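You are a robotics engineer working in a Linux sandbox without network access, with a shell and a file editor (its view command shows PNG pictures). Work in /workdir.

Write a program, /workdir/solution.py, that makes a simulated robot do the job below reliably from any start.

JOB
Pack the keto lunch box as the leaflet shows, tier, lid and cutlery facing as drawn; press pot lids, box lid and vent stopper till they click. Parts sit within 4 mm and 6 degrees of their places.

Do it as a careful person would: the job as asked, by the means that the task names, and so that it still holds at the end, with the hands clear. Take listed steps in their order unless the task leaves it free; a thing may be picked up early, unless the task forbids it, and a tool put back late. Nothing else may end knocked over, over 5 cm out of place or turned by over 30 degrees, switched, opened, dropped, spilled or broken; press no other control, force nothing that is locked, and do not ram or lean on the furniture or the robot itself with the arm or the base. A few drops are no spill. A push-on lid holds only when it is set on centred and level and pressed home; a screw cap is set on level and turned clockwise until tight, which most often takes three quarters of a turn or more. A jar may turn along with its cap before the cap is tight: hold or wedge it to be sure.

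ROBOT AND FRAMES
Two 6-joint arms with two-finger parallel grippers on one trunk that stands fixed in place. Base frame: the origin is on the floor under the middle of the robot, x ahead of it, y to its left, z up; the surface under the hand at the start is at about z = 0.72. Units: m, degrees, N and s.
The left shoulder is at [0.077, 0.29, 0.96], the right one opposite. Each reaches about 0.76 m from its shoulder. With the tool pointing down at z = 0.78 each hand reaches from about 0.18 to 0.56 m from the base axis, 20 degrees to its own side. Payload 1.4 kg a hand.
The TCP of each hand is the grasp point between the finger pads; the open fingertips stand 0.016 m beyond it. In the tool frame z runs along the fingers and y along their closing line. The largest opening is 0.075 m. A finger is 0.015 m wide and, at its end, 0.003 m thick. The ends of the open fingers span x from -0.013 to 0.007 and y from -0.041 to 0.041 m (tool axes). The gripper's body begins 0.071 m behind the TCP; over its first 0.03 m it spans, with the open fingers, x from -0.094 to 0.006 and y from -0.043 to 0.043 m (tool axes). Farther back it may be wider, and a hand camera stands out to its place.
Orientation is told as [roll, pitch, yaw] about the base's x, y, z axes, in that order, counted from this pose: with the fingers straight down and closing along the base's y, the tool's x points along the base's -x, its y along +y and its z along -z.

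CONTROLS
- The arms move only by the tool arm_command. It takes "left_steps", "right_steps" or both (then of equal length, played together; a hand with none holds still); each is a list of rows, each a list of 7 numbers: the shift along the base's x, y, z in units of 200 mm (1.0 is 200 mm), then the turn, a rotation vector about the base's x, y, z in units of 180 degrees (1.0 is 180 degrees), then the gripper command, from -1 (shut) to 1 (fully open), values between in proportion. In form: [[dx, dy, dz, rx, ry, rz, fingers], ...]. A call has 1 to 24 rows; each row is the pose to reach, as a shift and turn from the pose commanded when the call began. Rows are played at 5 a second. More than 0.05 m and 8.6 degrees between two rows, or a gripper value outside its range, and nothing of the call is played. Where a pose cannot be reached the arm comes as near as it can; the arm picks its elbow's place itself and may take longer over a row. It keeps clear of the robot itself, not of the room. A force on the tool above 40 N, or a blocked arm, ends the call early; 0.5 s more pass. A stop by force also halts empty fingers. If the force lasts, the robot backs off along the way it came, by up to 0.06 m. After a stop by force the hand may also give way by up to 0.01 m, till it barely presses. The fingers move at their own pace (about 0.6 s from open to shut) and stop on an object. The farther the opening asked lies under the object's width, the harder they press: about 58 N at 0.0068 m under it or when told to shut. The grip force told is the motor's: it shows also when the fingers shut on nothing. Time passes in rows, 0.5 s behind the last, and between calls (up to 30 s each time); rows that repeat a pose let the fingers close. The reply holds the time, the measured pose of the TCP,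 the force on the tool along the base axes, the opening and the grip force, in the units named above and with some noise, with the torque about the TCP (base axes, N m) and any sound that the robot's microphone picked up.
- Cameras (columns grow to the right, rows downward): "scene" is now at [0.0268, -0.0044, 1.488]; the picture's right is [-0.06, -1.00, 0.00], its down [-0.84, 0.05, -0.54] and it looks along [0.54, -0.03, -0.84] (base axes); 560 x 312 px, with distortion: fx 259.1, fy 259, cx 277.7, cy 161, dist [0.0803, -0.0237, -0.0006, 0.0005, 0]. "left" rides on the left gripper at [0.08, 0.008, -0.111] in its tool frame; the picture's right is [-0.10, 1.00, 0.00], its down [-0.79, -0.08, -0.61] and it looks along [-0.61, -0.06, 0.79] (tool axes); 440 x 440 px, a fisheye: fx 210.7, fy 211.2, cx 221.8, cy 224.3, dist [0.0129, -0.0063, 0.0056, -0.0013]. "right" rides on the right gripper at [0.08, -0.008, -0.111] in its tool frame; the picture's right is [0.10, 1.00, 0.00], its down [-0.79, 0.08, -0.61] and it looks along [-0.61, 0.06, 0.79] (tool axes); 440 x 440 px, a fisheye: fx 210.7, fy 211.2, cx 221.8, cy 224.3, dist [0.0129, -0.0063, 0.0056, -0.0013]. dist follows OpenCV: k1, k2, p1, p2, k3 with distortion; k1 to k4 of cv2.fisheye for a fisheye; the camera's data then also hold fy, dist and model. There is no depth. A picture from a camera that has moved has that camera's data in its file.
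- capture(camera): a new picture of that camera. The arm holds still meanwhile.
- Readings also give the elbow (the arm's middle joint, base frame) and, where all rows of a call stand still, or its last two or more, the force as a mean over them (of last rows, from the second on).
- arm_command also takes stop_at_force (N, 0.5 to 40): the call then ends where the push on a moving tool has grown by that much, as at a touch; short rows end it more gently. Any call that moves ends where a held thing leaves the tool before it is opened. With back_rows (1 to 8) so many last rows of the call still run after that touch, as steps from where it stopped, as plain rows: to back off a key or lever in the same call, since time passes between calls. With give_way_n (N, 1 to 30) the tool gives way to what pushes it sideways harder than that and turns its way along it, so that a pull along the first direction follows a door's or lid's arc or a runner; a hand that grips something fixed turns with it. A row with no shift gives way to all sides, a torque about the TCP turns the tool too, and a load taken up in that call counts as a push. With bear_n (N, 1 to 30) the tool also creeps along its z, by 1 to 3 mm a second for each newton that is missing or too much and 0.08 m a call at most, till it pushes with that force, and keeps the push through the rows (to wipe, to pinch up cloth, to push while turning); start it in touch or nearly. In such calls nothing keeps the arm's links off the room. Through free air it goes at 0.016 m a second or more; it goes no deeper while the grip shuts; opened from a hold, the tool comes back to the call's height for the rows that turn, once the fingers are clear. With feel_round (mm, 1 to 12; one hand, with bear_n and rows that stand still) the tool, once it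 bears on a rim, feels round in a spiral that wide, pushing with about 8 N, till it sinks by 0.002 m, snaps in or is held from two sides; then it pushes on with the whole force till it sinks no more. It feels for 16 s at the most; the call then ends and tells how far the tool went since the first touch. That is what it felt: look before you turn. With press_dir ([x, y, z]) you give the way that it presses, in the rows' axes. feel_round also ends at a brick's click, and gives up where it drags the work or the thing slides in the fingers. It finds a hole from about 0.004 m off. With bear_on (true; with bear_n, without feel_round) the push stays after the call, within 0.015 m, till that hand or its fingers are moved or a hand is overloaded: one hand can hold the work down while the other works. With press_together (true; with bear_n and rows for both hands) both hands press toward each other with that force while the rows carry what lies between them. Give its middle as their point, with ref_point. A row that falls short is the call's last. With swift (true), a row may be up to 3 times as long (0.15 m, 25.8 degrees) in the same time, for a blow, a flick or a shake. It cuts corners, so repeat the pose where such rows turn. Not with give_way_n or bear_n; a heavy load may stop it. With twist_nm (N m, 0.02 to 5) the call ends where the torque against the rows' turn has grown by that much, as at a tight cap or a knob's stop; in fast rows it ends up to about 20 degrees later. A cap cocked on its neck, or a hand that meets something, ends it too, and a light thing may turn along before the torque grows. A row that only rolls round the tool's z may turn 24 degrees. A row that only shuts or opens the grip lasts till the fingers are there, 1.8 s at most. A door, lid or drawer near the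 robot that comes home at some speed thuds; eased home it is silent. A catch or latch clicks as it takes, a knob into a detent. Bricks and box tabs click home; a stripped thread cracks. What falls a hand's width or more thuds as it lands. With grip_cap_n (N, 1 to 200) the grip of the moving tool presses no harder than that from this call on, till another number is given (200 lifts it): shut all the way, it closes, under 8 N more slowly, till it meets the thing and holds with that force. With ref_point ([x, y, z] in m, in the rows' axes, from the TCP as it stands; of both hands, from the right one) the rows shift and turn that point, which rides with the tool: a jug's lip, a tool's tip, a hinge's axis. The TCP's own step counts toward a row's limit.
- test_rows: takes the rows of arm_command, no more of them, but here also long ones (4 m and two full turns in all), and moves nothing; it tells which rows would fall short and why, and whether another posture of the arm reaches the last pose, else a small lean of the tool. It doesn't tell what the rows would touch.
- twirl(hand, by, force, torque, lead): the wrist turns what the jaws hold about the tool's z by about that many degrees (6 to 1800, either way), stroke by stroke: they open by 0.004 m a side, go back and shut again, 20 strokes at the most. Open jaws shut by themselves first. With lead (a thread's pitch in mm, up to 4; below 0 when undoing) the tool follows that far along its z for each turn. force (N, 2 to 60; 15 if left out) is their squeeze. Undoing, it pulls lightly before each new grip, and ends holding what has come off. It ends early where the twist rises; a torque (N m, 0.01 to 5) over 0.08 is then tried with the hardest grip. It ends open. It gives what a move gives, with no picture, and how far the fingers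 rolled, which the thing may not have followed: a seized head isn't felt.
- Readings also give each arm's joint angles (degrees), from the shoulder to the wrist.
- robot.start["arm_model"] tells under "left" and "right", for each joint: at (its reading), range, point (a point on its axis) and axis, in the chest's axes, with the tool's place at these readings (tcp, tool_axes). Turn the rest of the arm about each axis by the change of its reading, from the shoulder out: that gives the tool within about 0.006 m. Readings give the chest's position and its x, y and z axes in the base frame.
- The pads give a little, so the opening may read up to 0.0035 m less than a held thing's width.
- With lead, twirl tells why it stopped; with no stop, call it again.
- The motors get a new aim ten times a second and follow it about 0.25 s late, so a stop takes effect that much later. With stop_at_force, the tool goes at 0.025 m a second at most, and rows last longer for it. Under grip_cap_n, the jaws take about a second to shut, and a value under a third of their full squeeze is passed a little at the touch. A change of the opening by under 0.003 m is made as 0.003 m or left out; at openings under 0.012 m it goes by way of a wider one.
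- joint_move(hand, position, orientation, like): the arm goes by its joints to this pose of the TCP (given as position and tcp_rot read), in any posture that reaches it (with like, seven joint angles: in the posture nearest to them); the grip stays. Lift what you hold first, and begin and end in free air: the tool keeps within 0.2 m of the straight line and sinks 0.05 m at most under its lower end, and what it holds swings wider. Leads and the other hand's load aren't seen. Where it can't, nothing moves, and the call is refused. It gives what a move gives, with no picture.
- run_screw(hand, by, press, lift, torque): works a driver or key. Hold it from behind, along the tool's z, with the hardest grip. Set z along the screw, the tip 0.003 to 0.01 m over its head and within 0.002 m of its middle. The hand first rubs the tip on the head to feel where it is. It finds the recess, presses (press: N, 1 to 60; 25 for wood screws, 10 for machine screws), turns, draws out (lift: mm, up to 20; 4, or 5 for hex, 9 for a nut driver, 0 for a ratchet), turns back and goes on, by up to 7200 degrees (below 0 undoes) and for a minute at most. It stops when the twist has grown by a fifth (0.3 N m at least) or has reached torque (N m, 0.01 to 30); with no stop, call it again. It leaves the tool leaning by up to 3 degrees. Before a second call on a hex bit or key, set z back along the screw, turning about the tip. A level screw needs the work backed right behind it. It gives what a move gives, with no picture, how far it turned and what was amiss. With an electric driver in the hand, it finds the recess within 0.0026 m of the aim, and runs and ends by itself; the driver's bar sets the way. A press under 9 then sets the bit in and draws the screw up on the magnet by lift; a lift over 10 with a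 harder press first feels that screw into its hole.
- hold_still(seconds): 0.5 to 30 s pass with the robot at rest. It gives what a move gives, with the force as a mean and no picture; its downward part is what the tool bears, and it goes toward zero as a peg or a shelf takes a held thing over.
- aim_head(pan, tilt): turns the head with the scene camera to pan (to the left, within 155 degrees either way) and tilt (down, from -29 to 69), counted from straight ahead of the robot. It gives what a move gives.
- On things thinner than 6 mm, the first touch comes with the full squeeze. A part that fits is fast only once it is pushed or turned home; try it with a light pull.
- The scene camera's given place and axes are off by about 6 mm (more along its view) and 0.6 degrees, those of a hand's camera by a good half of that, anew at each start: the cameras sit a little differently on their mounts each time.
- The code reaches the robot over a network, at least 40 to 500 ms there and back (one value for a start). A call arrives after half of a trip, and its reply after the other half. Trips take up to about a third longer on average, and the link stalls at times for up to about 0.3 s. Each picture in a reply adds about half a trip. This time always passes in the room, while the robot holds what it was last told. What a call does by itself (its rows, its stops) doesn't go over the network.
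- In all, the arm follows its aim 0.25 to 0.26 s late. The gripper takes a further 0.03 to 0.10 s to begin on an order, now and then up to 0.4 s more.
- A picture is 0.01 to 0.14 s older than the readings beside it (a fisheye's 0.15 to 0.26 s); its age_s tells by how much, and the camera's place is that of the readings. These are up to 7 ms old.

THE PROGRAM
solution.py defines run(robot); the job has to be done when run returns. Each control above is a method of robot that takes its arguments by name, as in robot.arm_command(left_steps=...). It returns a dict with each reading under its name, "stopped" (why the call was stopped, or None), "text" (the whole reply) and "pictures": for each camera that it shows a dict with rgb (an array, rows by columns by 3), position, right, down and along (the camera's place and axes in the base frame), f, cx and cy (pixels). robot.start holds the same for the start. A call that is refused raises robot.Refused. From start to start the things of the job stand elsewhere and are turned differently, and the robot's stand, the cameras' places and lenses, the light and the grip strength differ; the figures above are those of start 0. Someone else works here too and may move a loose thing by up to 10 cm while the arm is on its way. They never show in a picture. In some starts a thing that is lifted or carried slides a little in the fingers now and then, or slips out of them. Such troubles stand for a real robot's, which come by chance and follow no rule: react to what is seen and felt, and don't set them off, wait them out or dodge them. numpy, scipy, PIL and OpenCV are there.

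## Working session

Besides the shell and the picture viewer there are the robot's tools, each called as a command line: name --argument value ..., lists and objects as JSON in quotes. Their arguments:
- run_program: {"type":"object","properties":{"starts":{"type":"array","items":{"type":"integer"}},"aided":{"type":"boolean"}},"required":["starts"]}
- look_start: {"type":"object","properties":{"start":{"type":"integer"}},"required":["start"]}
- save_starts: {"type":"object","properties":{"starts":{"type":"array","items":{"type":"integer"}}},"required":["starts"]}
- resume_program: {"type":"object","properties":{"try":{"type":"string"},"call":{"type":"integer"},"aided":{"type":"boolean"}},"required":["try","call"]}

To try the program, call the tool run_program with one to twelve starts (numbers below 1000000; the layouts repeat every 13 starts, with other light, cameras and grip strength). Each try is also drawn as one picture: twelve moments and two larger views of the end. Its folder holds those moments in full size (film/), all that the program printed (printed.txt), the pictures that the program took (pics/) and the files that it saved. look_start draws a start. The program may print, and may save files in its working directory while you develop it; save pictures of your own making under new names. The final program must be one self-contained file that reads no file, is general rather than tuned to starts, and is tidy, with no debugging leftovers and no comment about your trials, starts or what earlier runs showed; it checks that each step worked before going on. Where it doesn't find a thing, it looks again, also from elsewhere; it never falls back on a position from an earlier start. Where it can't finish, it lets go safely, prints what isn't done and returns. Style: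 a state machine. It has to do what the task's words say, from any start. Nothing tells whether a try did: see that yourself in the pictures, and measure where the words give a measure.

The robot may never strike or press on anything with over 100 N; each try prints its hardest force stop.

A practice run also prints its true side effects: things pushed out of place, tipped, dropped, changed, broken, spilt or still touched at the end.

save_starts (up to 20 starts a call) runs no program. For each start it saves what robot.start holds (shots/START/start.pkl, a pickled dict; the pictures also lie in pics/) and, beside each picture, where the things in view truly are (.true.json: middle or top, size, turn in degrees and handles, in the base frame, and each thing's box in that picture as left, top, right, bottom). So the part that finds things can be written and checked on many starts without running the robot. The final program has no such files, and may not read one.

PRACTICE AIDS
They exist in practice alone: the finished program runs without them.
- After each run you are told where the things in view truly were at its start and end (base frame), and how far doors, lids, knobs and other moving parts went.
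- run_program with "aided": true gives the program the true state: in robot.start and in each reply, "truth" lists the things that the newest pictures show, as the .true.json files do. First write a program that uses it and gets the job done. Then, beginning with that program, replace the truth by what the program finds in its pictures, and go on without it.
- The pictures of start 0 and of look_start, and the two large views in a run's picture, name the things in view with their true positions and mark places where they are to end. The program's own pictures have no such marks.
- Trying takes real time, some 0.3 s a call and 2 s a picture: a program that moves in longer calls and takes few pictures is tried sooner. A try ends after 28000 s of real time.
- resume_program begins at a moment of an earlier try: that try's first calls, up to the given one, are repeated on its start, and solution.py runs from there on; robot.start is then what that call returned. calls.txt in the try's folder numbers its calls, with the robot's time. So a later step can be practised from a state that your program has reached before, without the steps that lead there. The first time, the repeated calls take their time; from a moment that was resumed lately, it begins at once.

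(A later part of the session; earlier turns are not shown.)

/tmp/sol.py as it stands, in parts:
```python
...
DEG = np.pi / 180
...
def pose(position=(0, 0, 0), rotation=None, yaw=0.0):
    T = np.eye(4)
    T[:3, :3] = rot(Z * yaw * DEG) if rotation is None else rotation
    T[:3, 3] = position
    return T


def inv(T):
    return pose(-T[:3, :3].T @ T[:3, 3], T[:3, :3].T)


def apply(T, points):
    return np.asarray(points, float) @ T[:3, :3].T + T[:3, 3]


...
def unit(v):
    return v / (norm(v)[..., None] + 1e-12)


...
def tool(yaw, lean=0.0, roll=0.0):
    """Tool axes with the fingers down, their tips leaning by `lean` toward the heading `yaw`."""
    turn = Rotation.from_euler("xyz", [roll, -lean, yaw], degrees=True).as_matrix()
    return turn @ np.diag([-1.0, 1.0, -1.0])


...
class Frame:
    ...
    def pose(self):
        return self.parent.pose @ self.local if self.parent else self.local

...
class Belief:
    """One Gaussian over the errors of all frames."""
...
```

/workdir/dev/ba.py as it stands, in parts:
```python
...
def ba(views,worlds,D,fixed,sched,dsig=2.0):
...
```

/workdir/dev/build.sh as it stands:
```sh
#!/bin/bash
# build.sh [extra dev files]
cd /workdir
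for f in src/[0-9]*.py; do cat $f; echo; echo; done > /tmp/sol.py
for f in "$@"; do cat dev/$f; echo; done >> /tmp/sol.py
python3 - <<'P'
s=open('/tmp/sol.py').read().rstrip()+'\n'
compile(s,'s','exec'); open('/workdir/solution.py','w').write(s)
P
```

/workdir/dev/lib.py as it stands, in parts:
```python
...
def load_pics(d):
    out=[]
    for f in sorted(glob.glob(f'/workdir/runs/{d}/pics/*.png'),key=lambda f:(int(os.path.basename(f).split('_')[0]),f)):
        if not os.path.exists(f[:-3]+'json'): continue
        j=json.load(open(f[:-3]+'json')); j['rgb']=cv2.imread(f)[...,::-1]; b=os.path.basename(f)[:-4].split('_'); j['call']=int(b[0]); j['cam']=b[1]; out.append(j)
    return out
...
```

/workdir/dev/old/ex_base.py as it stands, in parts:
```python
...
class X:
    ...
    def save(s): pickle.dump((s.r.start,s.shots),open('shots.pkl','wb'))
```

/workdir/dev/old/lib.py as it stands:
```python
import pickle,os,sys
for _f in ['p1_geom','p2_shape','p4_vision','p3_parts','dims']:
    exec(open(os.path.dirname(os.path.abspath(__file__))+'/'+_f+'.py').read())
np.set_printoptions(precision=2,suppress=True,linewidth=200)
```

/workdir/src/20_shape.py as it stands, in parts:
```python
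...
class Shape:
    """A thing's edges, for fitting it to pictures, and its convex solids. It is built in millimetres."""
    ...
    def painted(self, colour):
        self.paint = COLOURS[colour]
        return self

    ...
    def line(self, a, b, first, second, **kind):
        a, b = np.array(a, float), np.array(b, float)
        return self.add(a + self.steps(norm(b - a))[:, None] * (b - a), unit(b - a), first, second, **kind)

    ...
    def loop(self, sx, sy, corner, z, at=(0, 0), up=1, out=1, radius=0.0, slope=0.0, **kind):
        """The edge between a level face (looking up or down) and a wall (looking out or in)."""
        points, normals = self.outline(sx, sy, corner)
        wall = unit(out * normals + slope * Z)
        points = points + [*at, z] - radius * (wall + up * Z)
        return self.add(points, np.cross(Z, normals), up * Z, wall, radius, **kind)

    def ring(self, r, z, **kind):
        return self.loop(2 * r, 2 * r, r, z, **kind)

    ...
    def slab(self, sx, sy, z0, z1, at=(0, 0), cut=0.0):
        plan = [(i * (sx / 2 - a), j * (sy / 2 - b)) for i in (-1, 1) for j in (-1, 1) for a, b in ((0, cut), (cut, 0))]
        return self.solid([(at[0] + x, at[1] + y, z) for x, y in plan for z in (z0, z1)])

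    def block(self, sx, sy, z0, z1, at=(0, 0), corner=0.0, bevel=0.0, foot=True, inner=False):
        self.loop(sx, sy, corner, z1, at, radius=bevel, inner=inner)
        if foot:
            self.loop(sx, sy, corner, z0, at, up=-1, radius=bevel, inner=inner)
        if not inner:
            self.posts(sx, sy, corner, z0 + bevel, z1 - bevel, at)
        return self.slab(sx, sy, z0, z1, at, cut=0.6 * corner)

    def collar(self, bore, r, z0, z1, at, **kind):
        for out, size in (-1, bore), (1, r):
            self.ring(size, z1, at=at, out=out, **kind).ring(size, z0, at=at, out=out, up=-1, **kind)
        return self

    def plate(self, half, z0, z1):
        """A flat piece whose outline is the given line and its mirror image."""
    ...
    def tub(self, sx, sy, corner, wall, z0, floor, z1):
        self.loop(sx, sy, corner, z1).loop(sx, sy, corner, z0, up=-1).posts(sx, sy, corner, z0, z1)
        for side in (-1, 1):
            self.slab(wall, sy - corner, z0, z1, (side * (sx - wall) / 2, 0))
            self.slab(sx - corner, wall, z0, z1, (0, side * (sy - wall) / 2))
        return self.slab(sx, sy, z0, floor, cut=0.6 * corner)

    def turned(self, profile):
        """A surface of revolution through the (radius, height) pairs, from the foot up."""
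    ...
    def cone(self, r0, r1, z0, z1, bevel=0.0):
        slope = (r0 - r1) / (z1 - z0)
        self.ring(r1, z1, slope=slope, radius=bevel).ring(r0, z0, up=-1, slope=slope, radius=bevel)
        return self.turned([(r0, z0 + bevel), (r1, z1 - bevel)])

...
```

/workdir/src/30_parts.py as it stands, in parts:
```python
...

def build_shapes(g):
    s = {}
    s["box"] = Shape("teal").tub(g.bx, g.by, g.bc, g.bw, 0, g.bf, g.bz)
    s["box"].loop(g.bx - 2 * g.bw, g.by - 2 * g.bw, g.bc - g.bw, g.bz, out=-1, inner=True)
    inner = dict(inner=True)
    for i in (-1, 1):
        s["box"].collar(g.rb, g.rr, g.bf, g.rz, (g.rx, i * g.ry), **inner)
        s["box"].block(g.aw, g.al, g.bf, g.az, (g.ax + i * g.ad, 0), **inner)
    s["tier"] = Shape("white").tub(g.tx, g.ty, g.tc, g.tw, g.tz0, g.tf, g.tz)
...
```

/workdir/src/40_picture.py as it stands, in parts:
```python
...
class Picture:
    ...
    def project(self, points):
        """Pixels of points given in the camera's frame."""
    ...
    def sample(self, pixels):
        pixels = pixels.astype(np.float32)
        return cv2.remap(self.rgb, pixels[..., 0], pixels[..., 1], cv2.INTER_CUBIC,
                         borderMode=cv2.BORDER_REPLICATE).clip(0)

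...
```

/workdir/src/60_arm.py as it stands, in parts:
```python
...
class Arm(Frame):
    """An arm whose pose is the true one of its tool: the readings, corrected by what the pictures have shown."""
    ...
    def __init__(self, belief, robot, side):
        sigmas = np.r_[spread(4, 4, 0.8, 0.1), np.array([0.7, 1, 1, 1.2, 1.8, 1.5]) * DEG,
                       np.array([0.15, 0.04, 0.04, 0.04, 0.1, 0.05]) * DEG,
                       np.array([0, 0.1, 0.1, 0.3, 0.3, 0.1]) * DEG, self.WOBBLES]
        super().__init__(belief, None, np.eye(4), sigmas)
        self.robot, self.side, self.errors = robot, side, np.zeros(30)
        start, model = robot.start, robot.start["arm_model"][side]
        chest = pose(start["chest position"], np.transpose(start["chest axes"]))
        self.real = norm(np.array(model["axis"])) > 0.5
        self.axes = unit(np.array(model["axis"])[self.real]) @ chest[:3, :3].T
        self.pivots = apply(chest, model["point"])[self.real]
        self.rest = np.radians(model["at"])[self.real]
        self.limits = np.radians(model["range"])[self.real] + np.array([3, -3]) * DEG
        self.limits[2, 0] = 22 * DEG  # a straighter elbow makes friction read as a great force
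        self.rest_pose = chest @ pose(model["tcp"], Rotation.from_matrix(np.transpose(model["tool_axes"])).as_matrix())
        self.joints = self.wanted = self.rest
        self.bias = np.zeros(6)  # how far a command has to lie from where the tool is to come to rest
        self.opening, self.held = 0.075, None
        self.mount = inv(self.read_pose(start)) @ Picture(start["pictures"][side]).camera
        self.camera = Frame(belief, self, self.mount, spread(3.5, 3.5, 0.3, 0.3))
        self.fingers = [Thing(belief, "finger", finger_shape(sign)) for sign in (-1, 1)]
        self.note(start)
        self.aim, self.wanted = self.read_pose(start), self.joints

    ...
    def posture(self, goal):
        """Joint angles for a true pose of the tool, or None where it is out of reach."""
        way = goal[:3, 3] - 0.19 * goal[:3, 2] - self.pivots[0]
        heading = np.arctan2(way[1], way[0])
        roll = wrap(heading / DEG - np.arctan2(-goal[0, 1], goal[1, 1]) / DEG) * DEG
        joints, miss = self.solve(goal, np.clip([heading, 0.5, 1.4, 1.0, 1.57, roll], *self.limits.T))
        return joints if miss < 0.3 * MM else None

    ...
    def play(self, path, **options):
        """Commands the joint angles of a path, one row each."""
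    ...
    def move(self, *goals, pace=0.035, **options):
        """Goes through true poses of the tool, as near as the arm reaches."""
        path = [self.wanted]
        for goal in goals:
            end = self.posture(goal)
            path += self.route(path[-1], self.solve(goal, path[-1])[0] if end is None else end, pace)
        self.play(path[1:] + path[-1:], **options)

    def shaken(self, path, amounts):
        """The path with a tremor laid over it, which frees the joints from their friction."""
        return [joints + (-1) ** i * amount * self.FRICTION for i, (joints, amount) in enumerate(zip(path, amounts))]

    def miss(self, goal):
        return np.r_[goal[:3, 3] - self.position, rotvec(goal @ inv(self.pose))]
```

View /workdir/v/a.png

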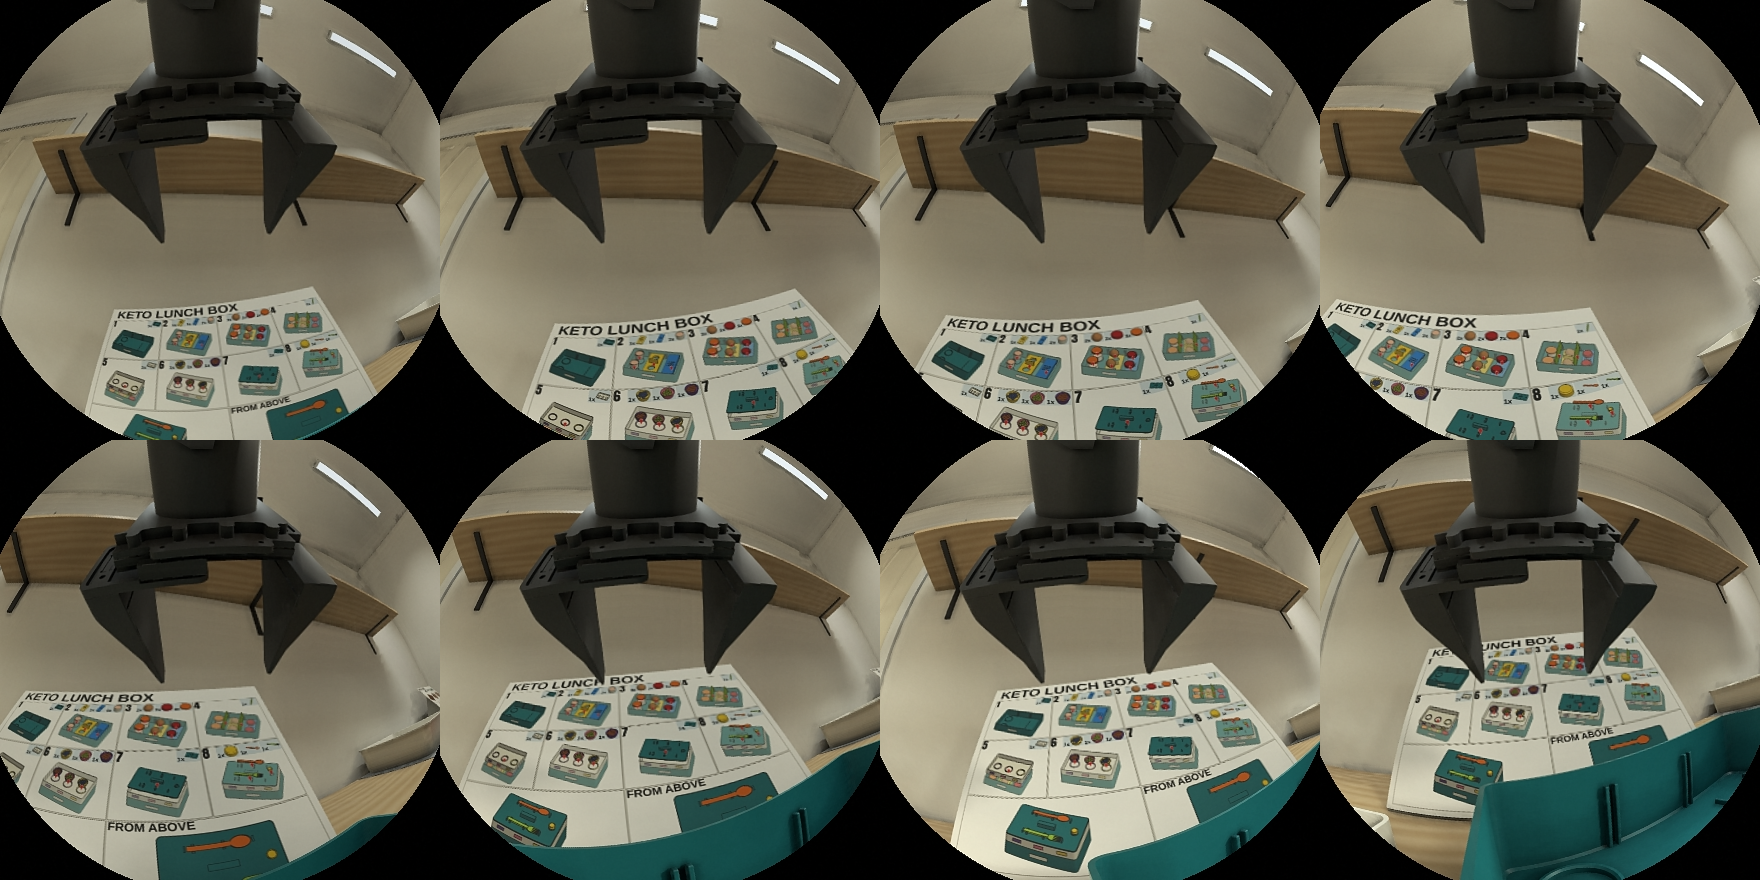

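```bash
cd /workdir/dev && cat > t3.py <<'E'
from ba import *
pics={p['call']:Picture(p) for p in load_pics('003_start0') if p['cam']=='left' and 5<p['call']<25}
up=unit(np.array([.12,0,.28])); o=np.array([.75,-.05,.72]); s=5000
def rect(pic):
    a=np.arange(-.06,.23,1/s); b=np.arange(.30,.17,-1/s)
    P=o+a[None,:,None]*-Y+b[:,None,None]*up
    return pic.sample(pic.project(apply(inv(pic.camera),P)))
ref=rect(pics[12]); acc=[]
g=lambda im: cv2.GaussianBlur(im.mean(2).astype(np.float32),(0,0),3)
sift=cv2.SIFT_create(); u8=lambda im: cv2.resize(im.mean(2).clip(0,255).astype(np.uint8),None,fx=.33,fy=.33,interpolation=cv2.INTER_AREA)
k0,d0=sift.detectAndCompute(u8(ref),None)
for c in (8,10,12,15,17):
    im=rect(pics[c]); k,d=sift.detectAndCompute(u8(im),None); m=[a for a,b in cv2.BFMatcher().knnMatch(d0,d,2) if a.distance<.8*b.distance]
    H,_=cv2.findHomography(np.array([k0[a.queryIdx].pt for a in m])/.33,np.array([k[a.trainIdx].pt for a in m])/.33,cv2.RANSAC,5)
    mask=np.zeros(ref.shape[:2],np.uint8); mask[150:520,150:1300]=1
    try:
        w=cv2.warpPerspective(im,H,ref.shape[1::-1],flags=cv2.WARP_INVERSE_MAP|cv2.INTER_CUBIC)
        cc,H2=cv2.findTransformECC(g(ref),g(w),np.eye(3,dtype=np.float32),cv2.MOTION_HOMOGRAPHY,(3,60,1e-6),mask,1); print(c,cc)
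        acc.append(cv2.warpPerspective(w,H2,ref.shape[1::-1],flags=cv2.WARP_INVERSE_MAP|cv2.INTER_CUBIC))
    except Exception as e: print(c,'fail')
A=np.mean(acc,0); A=A+1.5*(A-cv2.GaussianBlur(A,(0,0),5)); np.save('leaf.npy',A)
cv2.imwrite('../v/a.png',(A*1.25)[...,::-1].clip(0,255))
E
python3 t3.py
```

```text
8 0.9931417267651831
10 0.9940352067433359
12 1.0000000024166549
15 0.9888284437799845
17 0.9815237915216953[ WARN:0@3.283] global loadsave.cpp:1063 imwrite_ Unsupported depth image for selected encoder is fallbacked to CV_8U.
```

View /workdir/v/a.png

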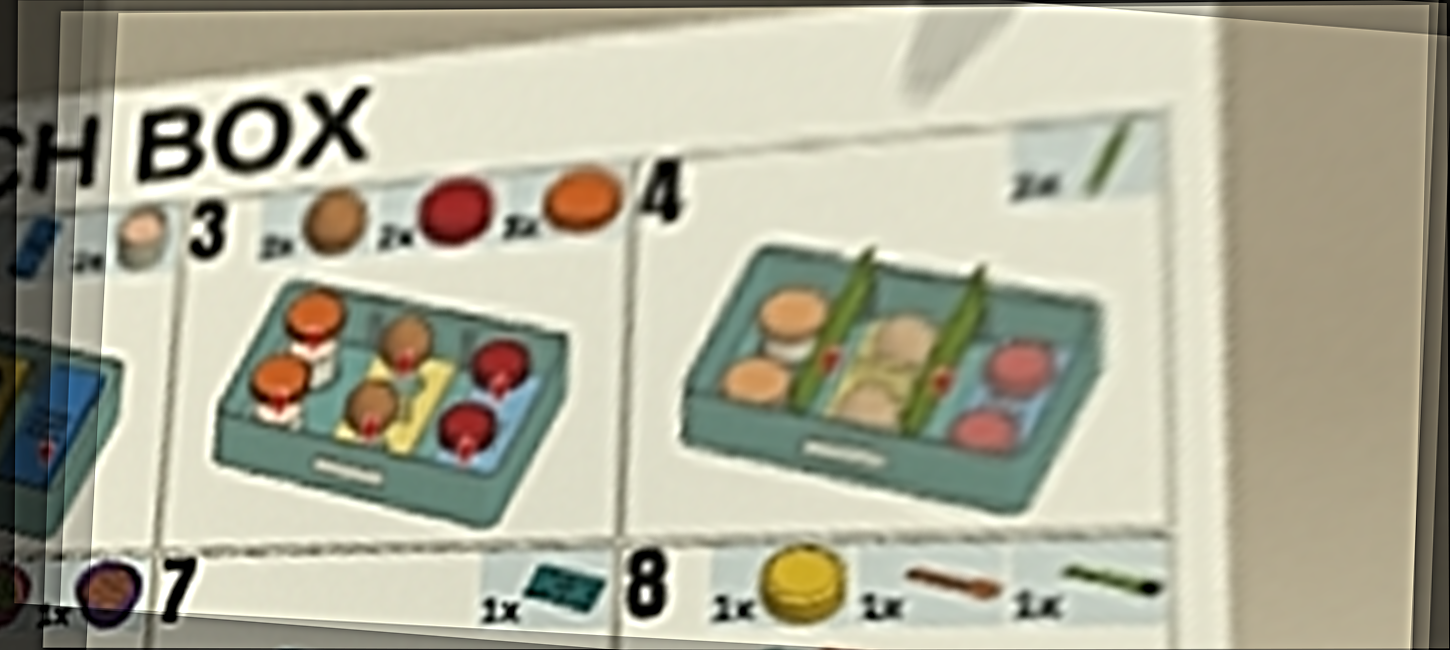

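```bash
cd /workdir
python3 - <<'E'
s=open('src/30_parts.py').read()
s=s[:s.index('def build_shapes')]+'''def box_shape():
    shape = Shape("teal", period=360).tub(245, 155.4, 10, 2.8, 0, 2.2, 70.5)
    shape.loop(239.4, 149.8, 7.3, 70.5, out=-1, inner=True)
    for side in (-1, 1):
        shape.collar(20.8, 24.4, 2.2, 8.3, (-80.3, 36 * side), inner=True)
    shape.painted("white")
    for side in (-1, 1):
        shape.line([-31, -78, 35 + 9 * side], [31, -78, 35 + 9 * side], -Y, Y + 1e-3 * side * Z)
    return shape


def tier_shape():
    shape = Shape("white", period=360).tub(246, 156, 11.3, 3, 4.6, 7.4, 46.8)
    for x, colour in (-78, "purple"), (0, "pink"), (78, "yellow"):
        shape.painted(colour).collar(20, 24.7, 7.4, 11.5, (x, 0))
    return shape


def lid_shape():
    shape = Shape("teal", period=360).block(245.2, 155, 5, 8.3, corner=10.4)
    shape.block(58.5, 11.6, 8.3, 27.6, inner=True).collar(6.6, 10.4, 8.3, 15.3, (95.2, 0), inner=True)
    shape.slab(20, 20, 8.3, 15.3, (95.2, 0), cut=6)
    for y in (-46, 46):
        for side in (-1, 1):
            shape.block(2.3, 13.2, 8.3, 20, (69 * side, y), inner=True)
            for x in (-52, 8):
                shape.block(5.3, 2.8, 8.3, 22, (x, y + 8.3 * side), inner=True)
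    return shape


def cradle_shape():
    shape = Shape("yellow", 4).block(65.6, 135.6, 0, 10.8).block(38.6, 5.1, 10.8, 46.5, foot=False)
    return shape.ring(16.4, 10.8, at=(0, -36), out=-1).ring(16.4, 10.8, at=(0, 36), out=-1)


def egg_shape():
    t = np.linspace(0.25, np.pi, 30)
    return Shape("egg", 3, 0).turned(np.c_[21.2 * np.sin(t), 24.2 - np.cos(t) * np.where(t < np.pi / 2, 24.2, 30.2)])


def cutlery_shape(colour, head, z0, z1):
    return Shape(colour, 3, 360).plate([(-64.3, 0), (-64.3, 5.1), (21, 5.1)], 0.5, 6.9).plate(head, z0, z1)


def cup_shape(colour):
    return Shape(colour, 3, 0).cone(17.7, 25.9, 0, 26.8)


BOWL = np.linspace(0.4, np.pi, 16)
SHAPES = {
    "box": box_shape(), "lid": lid_shape(), "tier": tier_shape(), "cradle": cradle_shape(),
    "ice pack": Shape("blue", 4).block(49.2, 134.4, 0, 17, corner=6, bevel=3.8),
    "divider": Shape("lime", 4).block(147.3, 2.8, 0, 53).block(34.4, 2.8, 53, 58.8, foot=False),
    "fork": cutlery_shape("lime", [(19, 5), (32, 12.2), (65, 10.8)], 4.2, 4.7),
    "spoon": cutlery_shape("orange", np.c_[42.7 - 22.4 * np.cos(BOWL), 14.5 * np.sin(BOWL)], 6.1, 6.6),
    "pot": Shape("white", 3, 0).cone(19.7, 22, 0, 39.4),
    "pot lid": Shape("orange", 3, 0).cone(24.4, 24.4, 0, 9.6),
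    "egg": egg_shape(),
    "cheese": Shape("red", 3, 0).cone(21.6, 21.6, 0, 17.4, 2.4),
    "olive cup": cup_shape("pink"), "almond cup": cup_shape("purple"), "blueberry cup": cup_shape("ochre"),
    "stopper": Shape("yellow", 2, 0).cone(10.6, 10.6, 6.1, 15.9).slab(10, 10, 0, 6.1, cut=3)}
'''
import shutil; shutil.copy('src/30_parts.py','dev/old/30_parts_param.py')
open('src/30_parts.py','w').write(s)
s=open('src/60_arm.py').read()
s=s.replace('self.limits[2, 0] = 22 * DEG','self.limits[2, 0] = 42 * DEG')
open('src/60_arm.py','w').write(s)
E
cat > dev/ex_dither.py <<'E'
def run(robot):
    B=Belief(); R=Arm(B,robot,'right'); rng=np.random.default_rng(5); U=rng.uniform; np.set_printoptions(precision=2,suppress=True,linewidth=200)
    for P,lean in ([.31,-.37,.8],10),([.63,-.4,.83],30):
      R.move(pose(np.array(P)+.03*Z,tool(0,lean))); print(R.reply['text'])
      for A,n in [(0,4),(1.0,6),(0.7,6),(1.0,12),(0.7,12),(0.5,12),(1.0,22),(0.7,22)]:
        E=[]
        for k in range(8):
            T=pose(np.array(P)+U(-.01,.01,3),tool(U(-3,3),lean)); q=R.posture(T); q0=R.wanted
            path=[q0+(q-q0)*min(1,(i+1)/3) for i in range(n+1)]
            try: R.play(R.shaken(path,np.r_[np.linspace(A,.15*A,n),0]))
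            except Stopped as e: print(e)
            E.append(np.r_[R.miss(T)[:3]*1e3,(q-R.joints)/DEG,R.reply['right_force']])
        E=np.array(E); print(A,n,'mean',E.mean(0).round(2),'sd',E.std(0).round(2))
    print({k:v for k,v in R.reply.items() if k not in('truth','text')})
E
dev/build.sh ex_dither.py
```

```text
(no output)
```

run_program --starts '[0,2]' --aided true

```text
start 0: the program ran to its end; ended at 417 s after 130 calls; force stops 0; side effects: none; picture: runs/011_start0/film.png
truly, at the start (base frame, m): upper tier middle [0.549, 0.213, 0.752], turned -5.0 degrees; dip pot middle [0.56, -0.394, 0.748], turned -90.0 degrees; hard boiled egg middle [0.56, -0.242, 0.758], turned -90.0 degrees; hard boiled egg middle [0.56, -0.318, 0.758], turned -90.0 degrees; dip pot middle [0.56, -0.47, 0.748], turned -90.0 degrees; waxed cheese round middle [0.637, -0.242, 0.737], turned -90.0 degrees; waxed cheese round middle [0.637, -0.318, 0.737], turned -90.0 degrees; almond cup middle [0.475, -0.56, 0.742], turned -90.0 degrees; lunch fork middle [0.388, 0.028, 0.739], turned -90.0 degrees; lunch spoon middle [0.388, -0.128, 0.739], turned -90.0 degrees; divider middle [0.446, 0.002, 0.758], turned -90.0 degrees; divider middle [0.486, 0.002, 0.758], turned -90.0 degrees; ice pack middle [0.475, -0.442, 0.737], turned 0.0 degrees; egg cradle middle [0.474, -0.28, 0.752], turned 0.0 degrees; olive cup middle [0.555, -0.56, 0.742], turned -90.0 degrees; blueberry cup middle [0.635, -0.56, 0.742], turned -90.0 degrees
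truly, at the end (base frame, m): upper tier middle [0.549, 0.213, 0.752], turned -5.0 degrees; dip pot middle [0.56, -0.394, 0.748], turned -90.0 degrees; hard boiled egg middle [0.56, -0.242, 0.758], turned -90.0 degrees; hard boiled egg middle [0.56, -0.318, 0.758], turned -90.0 degrees; dip pot middle [0.56, -0.47, 0.748], turned -90.0 degrees; waxed cheese round middle [0.637, -0.242, 0.737], turned -90.0 degrees; waxed cheese round middle [0.637, -0.318, 0.737], turned -90.0 degrees; almond cup middle [0.475, -0.56, 0.742], turned -90.0 degrees; lunch fork middle [0.388, 0.028, 0.739], turned -90.0 degrees; lunch spoon middle [0.388, -0.128, 0.739], turned -90.0 degrees; divider middle [0.446, 0.002, 0.758], turned -90.0 degrees; divider middle [0.486, 0.002, 0.758], turned -90.0 degrees; ice pack middle [0.475, -0.442, 0.737], turned 0.0 degrees; egg cradle middle [0.474, -0.28, 0.752], turned 0.0 degrees; olive cup middle [0.555, -0.56, 0.742], turned -90.0 degrees; blueberry cup middle [0.635, -0.56, 0.742], turned -90.0 degrees
force: [-9.6, 1.9, -1.1]
right_ft_torque: [-0.08, -0.01, 0.02]
right_gripper_width: 0.075
right_finger_force: 0.1
right_joint angles: [-11.1, 58.4, 0.0, 45.9, 45.8, 84.6, -9.8]
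right_elbow: [0.2999, -0.3471, 1.0989]
right joints allow a turn about the tool's z of: [130.0, -110.0]
chest position: [-0.0001, 0.0001, 0.9599]
chest axes: [[1.0, 0.0, 0.0], [0.0, 1.0, 0.0], [0.0, 0.0, 1.0]]
head pan, tilt: [-3.4, 57.2]
0 4 mean [ 0.78 -0.03  0.7   0.02  0.06 -0.25  0.05  0.04  0.04 -0.61  0.2  -0.27] sd [1.97 1.89 7.02 0.23 0.9  0.75 0.61 0.31 0.42 6.53 1.44 0.88]
1.0 6 mean [ 1.36 -0.78  3.14 -0.07 -0.16 -0.32  0.11 -0.06 -0.02  0.81 -0.43 -0.69] sd [1.56 1.02 5.4  0.11 0.58 0.55 0.31 0.15 0.21 6.97 1.25 0.94]
0.7 6 mean [ 1.52 -0.21  2.01  0.01 -0.04 -0.3  -0.01  0.01  0.01 -1.54  0.51 -0.46] sd [2.05 1.22 6.75 0.11 0.7  0.69 0.43 0.2  0.18 2.65 1.06 1.27]
1.0 12 mean [ 1.12 -0.12  1.9   0.02  0.01 -0.4   0.17  0.01 -0.05 -0.29  0.01 -0.43] sd [1.09 0.46 3.88 0.07 0.45 0.15 0.14 0.14 0.12 6.9  1.65 0.99]
0.7 12 mean [ 2.05 -0.46  3.78 -0.01 -0.07 -0.6   0.2  -0.04 -0.07 -0.06  0.06 -0.55] sd [1.19 0.86 4.58 0.1  0.55 0.3  0.23 0.13 0.13 4.64 1.22 0.76]
0.5 12 mean [ 1.19 -0.25  3.19  0.01 -0.17 -0.31  0.16  0.06 -0.    2.66 -0.64 -0.6 ] sd [1.41 0.86 5.55 0.09 0.63 0.41 0.34 0.17 0.12 3.35 0.75 1.26]
1.0 22 mean [ 1.17 -0.57  1.41 -0.04  0.16 -0.58  0.25 -0.06 -0.1  -2.44  0.6  -0.65] sd [0.71 0.54 1.76 0.06 0.2  0.21 0.13 0.08 0.13 4.96 1.12 0.98]
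0.7 22 mean [ 1.46 -0.84  2.64 -0.05 -0.01 -0.49  0.18  0.01 -0.09  2.11 -0.51 -0.6 ] sd [0.77 0.54 2.98 0.05 0.32 0.24 0.2  0.05 0.14 6.18 1.04 0.59]
{'stopped': None, 't': 417.3, 'left_position': [0.307, 0.128, 0.9518], 'left_tcp_rot': [-0.6, 0.0, -0.3], 'left_force': [0.5, -0.5, -0.2], 'left_ft_torque': [0.01, -0.03, -0.01], 'left_gripper_width': 0.075, 'left_finger_force': 0.0, 'left_joint angles': [30.4, 14.4, 0.0, 94.8, 70.5, 89.5, 30.1], 'left_elbow': [0.134, 0.257, 1.2159], 'right_position': [0.624, -0.3902, 0.821], 'right_tcp_rot': [0.2, -29.4, -2.0], 'right_force': [0.0, -0.1, 0.2], 'right_ft_torque': [-0.02, 0.03, 0.01], 'right_gripper_width': 0.075, 'right_finger_force': 0.1, 'right_joint angles': [-9.7, 58.3, 0.0, 56.0, 36.5, 86.0, -6.7], 'right_elbow': [0.3011, -0.3409, 1.0991], "right joints allow a turn about the tool's z of": [120.0, -110.0], 'chest position': [-0.0001, 0.0001, 0.9599], 'chest axes': [[1.0, 0.0, 0.0], [0.0, 1.0, 0.0], [0.0, 0.0, 1.0]], 'head pan, tilt': [-3.4, 57.2], 'pictures': {}}

start 2: the program ran to its end; ended at 416 s after 130 calls; force stops 0; side effects: none; picture: runs/011_start2/film.png
truly, at the start (base frame, m): upper tier middle [0.575, 0.214, 0.752], turned 6.0 degrees; dip pot middle [0.56, -0.394, 0.748], turned -90.0 degrees; hard boiled egg middle [0.56, -0.242, 0.758], turned -90.0 degrees; hard boiled egg middle [0.56, -0.318, 0.758], turned -90.0 degrees; dip pot middle [0.56, -0.47, 0.748], turned -90.0 degrees; waxed cheese round middle [0.637, -0.242, 0.737], turned -90.0 degrees; waxed cheese round middle [0.637, -0.318, 0.737], turned -90.0 degrees; almond cup middle [0.475, -0.56, 0.742], turned -90.0 degrees; lunch fork middle [0.388, 0.028, 0.739], turned -90.0 degrees; lunch spoon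 middle [0.388, -0.128, 0.739], turned -90.0 degrees; divider middle [0.446, 0.003, 0.758], turned -90.0 degrees; divider middle [0.486, 0.003, 0.758], turned -90.0 degrees; ice pack middle [0.475, -0.442, 0.737], turned 0.0 degrees; egg cradle middle [0.474, -0.28, 0.752], turned 0.0 degrees; olive cup middle [0.555, -0.56, 0.742], turned -90.0 degrees; blueberry cup middle [0.635, -0.56, 0.742], turned -90.0 degrees
truly, at the end (base frame, m): upper tier middle [0.575, 0.214, 0.752], turned 6.0 degrees; dip pot middle [0.56, -0.394, 0.748], turned -90.0 degrees; hard boiled egg middle [0.56, -0.242, 0.758], turned -90.0 degrees; hard boiled egg middle [0.56, -0.318, 0.758], turned -90.0 degrees; dip pot middle [0.56, -0.47, 0.748], turned -90.0 degrees; waxed cheese round middle [0.637, -0.242, 0.737], turned -90.0 degrees; waxed cheese round middle [0.637, -0.318, 0.737], turned -90.0 degrees; almond cup middle [0.475, -0.56, 0.742], turned -90.0 degrees; lunch fork middle [0.388, 0.028, 0.739], turned -90.0 degrees; lunch spoon middle [0.388, -0.128, 0.739], turned -90.0 degrees; divider middle [0.446, 0.003, 0.758], turned -90.0 degrees; divider middle [0.486, 0.003, 0.758], turned -90.0 degrees; ice pack middle [0.475, -0.442, 0.737], turned 0.0 degrees; egg cradle middle [0.474, -0.28, 0.752], turned 0.0 degrees; olive cup middle [0.555, -0.56, 0.742], turned -90.0 degrees; blueberry cup middle [0.635, -0.56, 0.742], turned -90.0 degrees
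ght_force: [-9.0, 0.4, -0.6]
right_ft_torque: [-0.06, -0.06, 0.05]
right_gripper_width: 0.075
right_finger_force: 0.2
right_joint angles: [-11.1, 57.7, 0.0, 47.6, 44.6, 84.7, -9.5]
right_elbow: [0.2989, -0.347, 1.1009]
right joints allow a turn about the tool's z of: [130.0, -110.0]
chest position: [-0.0001, -0.0, 0.9602]
chest axes: [[1.0, 0.0, 0.0], [0.0, 1.0, 0.0], [0.0, 0.0, 1.0]]
head pan, tilt: [8.2, 54.5]
0 4 mean [ 0.93 -0.83  0.4  -0.05  0.16 -0.36  0.06  0.04 -0.04 -0.72 -0.05 -0.29] sd [1.35 1.7  6.19 0.2  0.85 0.62 0.57 0.28 0.38 6.89 1.05 0.84]
1.0 6 mean [ 1.69 -0.59  1.66 -0.04  0.15 -0.6   0.17 -0.07 -0.03  0.75 -0.24 -0.26] sd [1.37 0.65 5.12 0.06 0.61 0.41 0.29 0.18 0.18 5.53 1.13 0.78]
0.7 6 mean [ 1.03 -0.44  0.87 -0.03  0.14 -0.42  0.13 -0.03 -0.04 -0.99  0.03 -0.45] sd [0.84 0.71 4.97 0.09 0.79 0.67 0.37 0.24 0.21 8.05 1.84 0.75]
1.0 12 mean [ 1.34 -0.19  1.89 -0.02  0.09 -0.55  0.24 -0.11 -0.04 -1.01  0.16 -0.29] sd [1.3  0.44 4.14 0.05 0.51 0.35 0.19 0.08 0.09 4.68 1.07 0.63]
0.7 12 mean [ 1.62 -0.73  3.98 -0.08 -0.2  -0.39  0.13 -0.14 -0.05  1.67 -0.16 -0.59] sd [1.23 0.63 4.5  0.06 0.47 0.37 0.27 0.11 0.11 3.52 0.67 0.74]
0.5 12 mean [ 1.25 -1.07  1.54 -0.08  0.17 -0.64  0.29 -0.02 -0.03 -0.63  0.24 -0.48] sd [1.47 0.91 5.84 0.09 0.73 0.38 0.24 0.14 0.12 5.22 1.13 0.96]
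1.0 22 mean [ 1.44 -0.73  1.8  -0.05  0.05 -0.41  0.05 -0.07 -0.11 -0.41  0.25 -0.15] sd [0.61 0.53 1.4  0.07 0.23 0.25 0.28 0.13 0.09 3.83 1.03 0.71]
0.7 22 mean [ 1.32 -0.78  2.42 -0.07  0.02 -0.52  0.23 -0.09 -0.12  1.75 -0.25 -0.33] sd [0.79 0.49 3.49 0.04 0.42 0.26 0.19 0.11 0.12 2.13 0.72 0.79]
{'stopped': None, 't': 416.1, 'left_position': [0.3236, 0.0915, 0.9526], 'left_tcp_rot': [-0.3, -0.7, 0.0], 'left_force': [-0.4, 0.1, 0.8], 'left_ft_torque': [-0.01, 0.0, 0.01], 'left_gripper_width': 0.075, 'left_finger_force': 0.1, 'left_joint angles': [34.2, 21.5, 0.0, 85.1, 72.7, 90.2, 34.2], 'left_elbow': [0.1562, 0.2339, 1.2059], 'right_position': [0.6246, -0.3902, 0.822], 'right_tcp_rot': [0.1, -29.6, -1.7], 'right_force': [4.3, -0.4, -0.7], 'right_ft_torque': [0.02, 0.01, -0.01], 'right_gripper_width': 0.075, 'right_finger_force': 0.1, 'right_joint angles': [-9.7, 58.1, 0.0, 56.2, 36.3, 85.9, -7.0], 'right_elbow': [0.3011, -0.3411, 1.0987], "right joints allow a turn about the tool's z of": [120.0, -110.0], 'chest position': [-0.0001, -0.0, 0.9602], 'chest axes': [[1.0, 0.0, 0.0], [0.0, 1.0, 0.0], [0.0, 0.0, 1.0]], 'head pan, tilt': [8.2, 54.5], 'pictures': {}}
```

```bash
cd /workdir; grep -h "mean" runs/011_start0/printed.txt | head -8; grep -h "mean" runs/011_start2/printed.txt | head -8; head -24 runs/011_start2/printed.txt; ls runs/006_start0 runs/007_start0; cat runs/007_start0/printed.txt | cut -c1-200 | head -40
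```

```text
0 4 mean [ 0.52 -0.09 -1.26  0.04  0.36 -0.08 -0.23  0.07  0.12 -0.31  0.1   0.44] sd [1.91 1.98 1.87 0.36 0.47 0.42 0.37 0.18 0.32 2.46 0.93 1.66]
1.0 6 mean [ 1.45 -0.09  0.19  0.01  0.14 -0.26  0.01 -0.09 -0.03 -1.34 -0.18  0.24] sd [1.57 0.75 1.33 0.11 0.26 0.25 0.1  0.11 0.21 1.98 0.83 1.19]
0.7 6 mean [ 0.54 -0.32  0.5  -0.04 -0.04 -0.12  0.08 -0.02 -0.05  0.19 -0.29 -0.58] sd [1.48 0.65 0.73 0.16 0.35 0.36 0.18 0.09 0.21 2.04 0.62 1.12]
1.0 12 mean [ 1.1  -0.11  0.28  0.06  0.01 -0.11 -0.08  0.03  0.01 -0.39  0.24 -0.24] sd [0.49 0.29 0.6  0.07 0.15 0.13 0.14 0.09 0.17 1.28 0.82 0.71]
0.7 12 mean [ 1.19 -0.28  0.38 -0.01  0.05 -0.19  0.01 -0.05 -0.06 -0.4   0.6  -0.48] sd [0.71 0.41 0.56 0.06 0.13 0.12 0.14 0.07 0.15 1.04 0.88 0.46]
0.5 12 mean [ 0.75 -0.26  0.25 -0.04  0.01 -0.1  -0.03 -0.04  0.03  0.26 -0.12 -0.07] sd [0.96 0.53 0.75 0.14 0.24 0.18 0.12 0.12 0.16 1.06 0.54 1.2 ]
1.0 22 mean [ 0.5  -0.55  0.14 -0.09  0.05 -0.11  0.01 -0.03 -0.09 -0.5   0.15 -0.42] sd [0.45 0.32 0.3  0.03 0.1  0.07 0.1  0.1  0.16 1.45 0.61 0.33]
0.7 22 mean [ 0.86 -0.58  0.43 -0.07  0.01 -0.16  0.03 -0.01 -0.1   0.19 -0.02 -0.32] sd [0.88 0.62 0.45 0.12 0.13 0.1  0.1  0.09 0.14 1.13 0.43 0.55]
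0 4 mean [ 0.83 -0.33 -0.75 -0.04  0.33 -0.2  -0.09 -0.03  0.02 -0.59 -0.12  0.04] sd [1.86 2.18 1.7  0.4  0.46 0.47 0.47 0.16 0.29 2.4  1.28 1.35]
1.0 6 mean [ 1.28 -0.56  0.39 -0.07  0.01 -0.14 -0.08 -0.07 -0.14  0.    0.01 -0.21] sd [1.21 0.73 0.48 0.1  0.23 0.17 0.16 0.09 0.19 1.32 0.82 0.72]
0.7 6 mean [ 0.42 -0.11  0.39 -0.02 -0.04 -0.08  0.07 -0.04 -0.05 -0.24 -0.18 -0.24] sd [1.3  0.64 1.15 0.1  0.36 0.31 0.2  0.1  0.15 1.15 0.89 1.2 ]
1.0 12 mean [ 0.9  -0.15  0.52 -0.02 -0.01 -0.15  0.05 -0.07 -0.04  0.32  0.2  -0.24] sd [0.62 0.38 0.26 0.08 0.12 0.11 0.12 0.05 0.06 0.48 0.55 0.57]
0.7 12 mean [ 1.07 -0.56  0.29 -0.07  0.04 -0.15 -0.05 -0.05 -0.1  -0.29  0.12 -0.28] sd [0.83 0.39 0.71 0.14 0.14 0.11 0.1  0.08 0.1  1.5  0.69 0.75]
0.5 12 mean [ 1.81 -0.47  0.45 -0.05  0.06 -0.23 -0.09 -0.09 -0.05 -0.39  0.01 -0.59] sd [1.08 0.46 0.96 0.12 0.28 0.18 0.14 0.09 0.13 1.05 0.8  0.46]
1.0 22 mean [ 1.12 -0.63  0.18 -0.11  0.05 -0.12 -0.11 -0.1  -0.13 -0.9   0.2  -0.26] sd [0.5  0.23 0.49 0.07 0.13 0.07 0.09 0.04 0.11 1.42 0.8  0.57]
0.7 22 mean [ 0.94 -0.54  0.08 -0.1   0.08 -0.14 -0.07 -0.08 -0.08  0.08 -0.29 -0.2 ] sd [0.63 0.23 0.46 0.12 0.14 0.12 0.09 0.09 0.16 1.17 0.78 0.39]
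t: 2.8
left_position: [0.3237, 0.0917, 0.9525]
left_tcp_rot: [-0.2, -0.7, 0.0]
left_force: [-0.2, 0.7, 0.4]
left_ft_torque: [-0.03, -0.01, -0.03]
left_gripper_width: 0.075
left_finger_force: 0.0
left_joint angles: [34.2, 21.5, 0.0, 85.1, 72.7, 90.2, 34.1]
left_elbow: [0.1571, 0.2339, 1.2059]
right_position: [0.311, -0.3724, 0.8342]
right_tcp_rot: [-0.5, -10.2, 0.3]
right_force: [0.8, -1.1, 2.9]
right_ft_torque: [0.0, 0.03, 0.03]
right_gripper_width: 0.075
right_finger_force: 0.1
right_joint angles: [-15.0, 7.4, 0.0, 131.0, 31.7, 87.8, -15.1]
right_elbow: [0.1122, -0.3139, 1.222]
right joints allow a turn about the tool's z of: [140.0, -110.0]
chest position: [-0.0001, -0.0, 0.9602]
chest axes: [[1.0, 0.0, 0.0], [0.0, 1.0, 0.0], [0.0, 0.0, 1.0]]
head pan, tilt: [8.2, 54.5]
0 4 mean [ 0.83 -0.33 -0.75 -0.04  0.33 -0.2  -0.09 -0.03  0.02 -0.59 -0.12  0.04] sd [1.86 2.18 1.7  0.4  0.46 0.47 0.47 0.16 0.29 2.4  1.28 1.35]
1.0 6 mean [ 1.28 -0.56  0.39 -0.07  0.01 -0.14 -0.08 -0.07 -0.14  0.    0.01 -0.21] sd [1.21 0.73 0.48 0.1  0.23 0.17 0.16 0.09 0.19 1.32 0.82 0.72]
0.7 6 mean [ 0.42 -0.11  0.39 -0.02 -0.04 -0.08  0.07 -0.04 -0.05 -0.24 -0.18 -0.24] sd [1.3  0.64 1.15 0.1  0.36 0.31 0.2  0.1  0.15 1.15 0.89 1.2 ]
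runs/006_start0:
calls.txt
film
film.png
pics
printed.txt
solution.py

runs/007_start0:
calls.txt
film
film.png
log.pkl
pics
printed.txt
solution.py
right t 2.2 to [ 0.32 -0.3   0.82] err mm [1.6 1.4 4.2] deg [ 0.4 -0.2  0.1] F [-0.2, -1.0, 2.2] w 0.075 []
right t 87.2 to [ 0.58 -0.4   0.85] err mm [-4.4  4.3  5.5] deg [0.  0.3 1. ] F [-11.4, 1.9, -0.5] w 0.075 []
```

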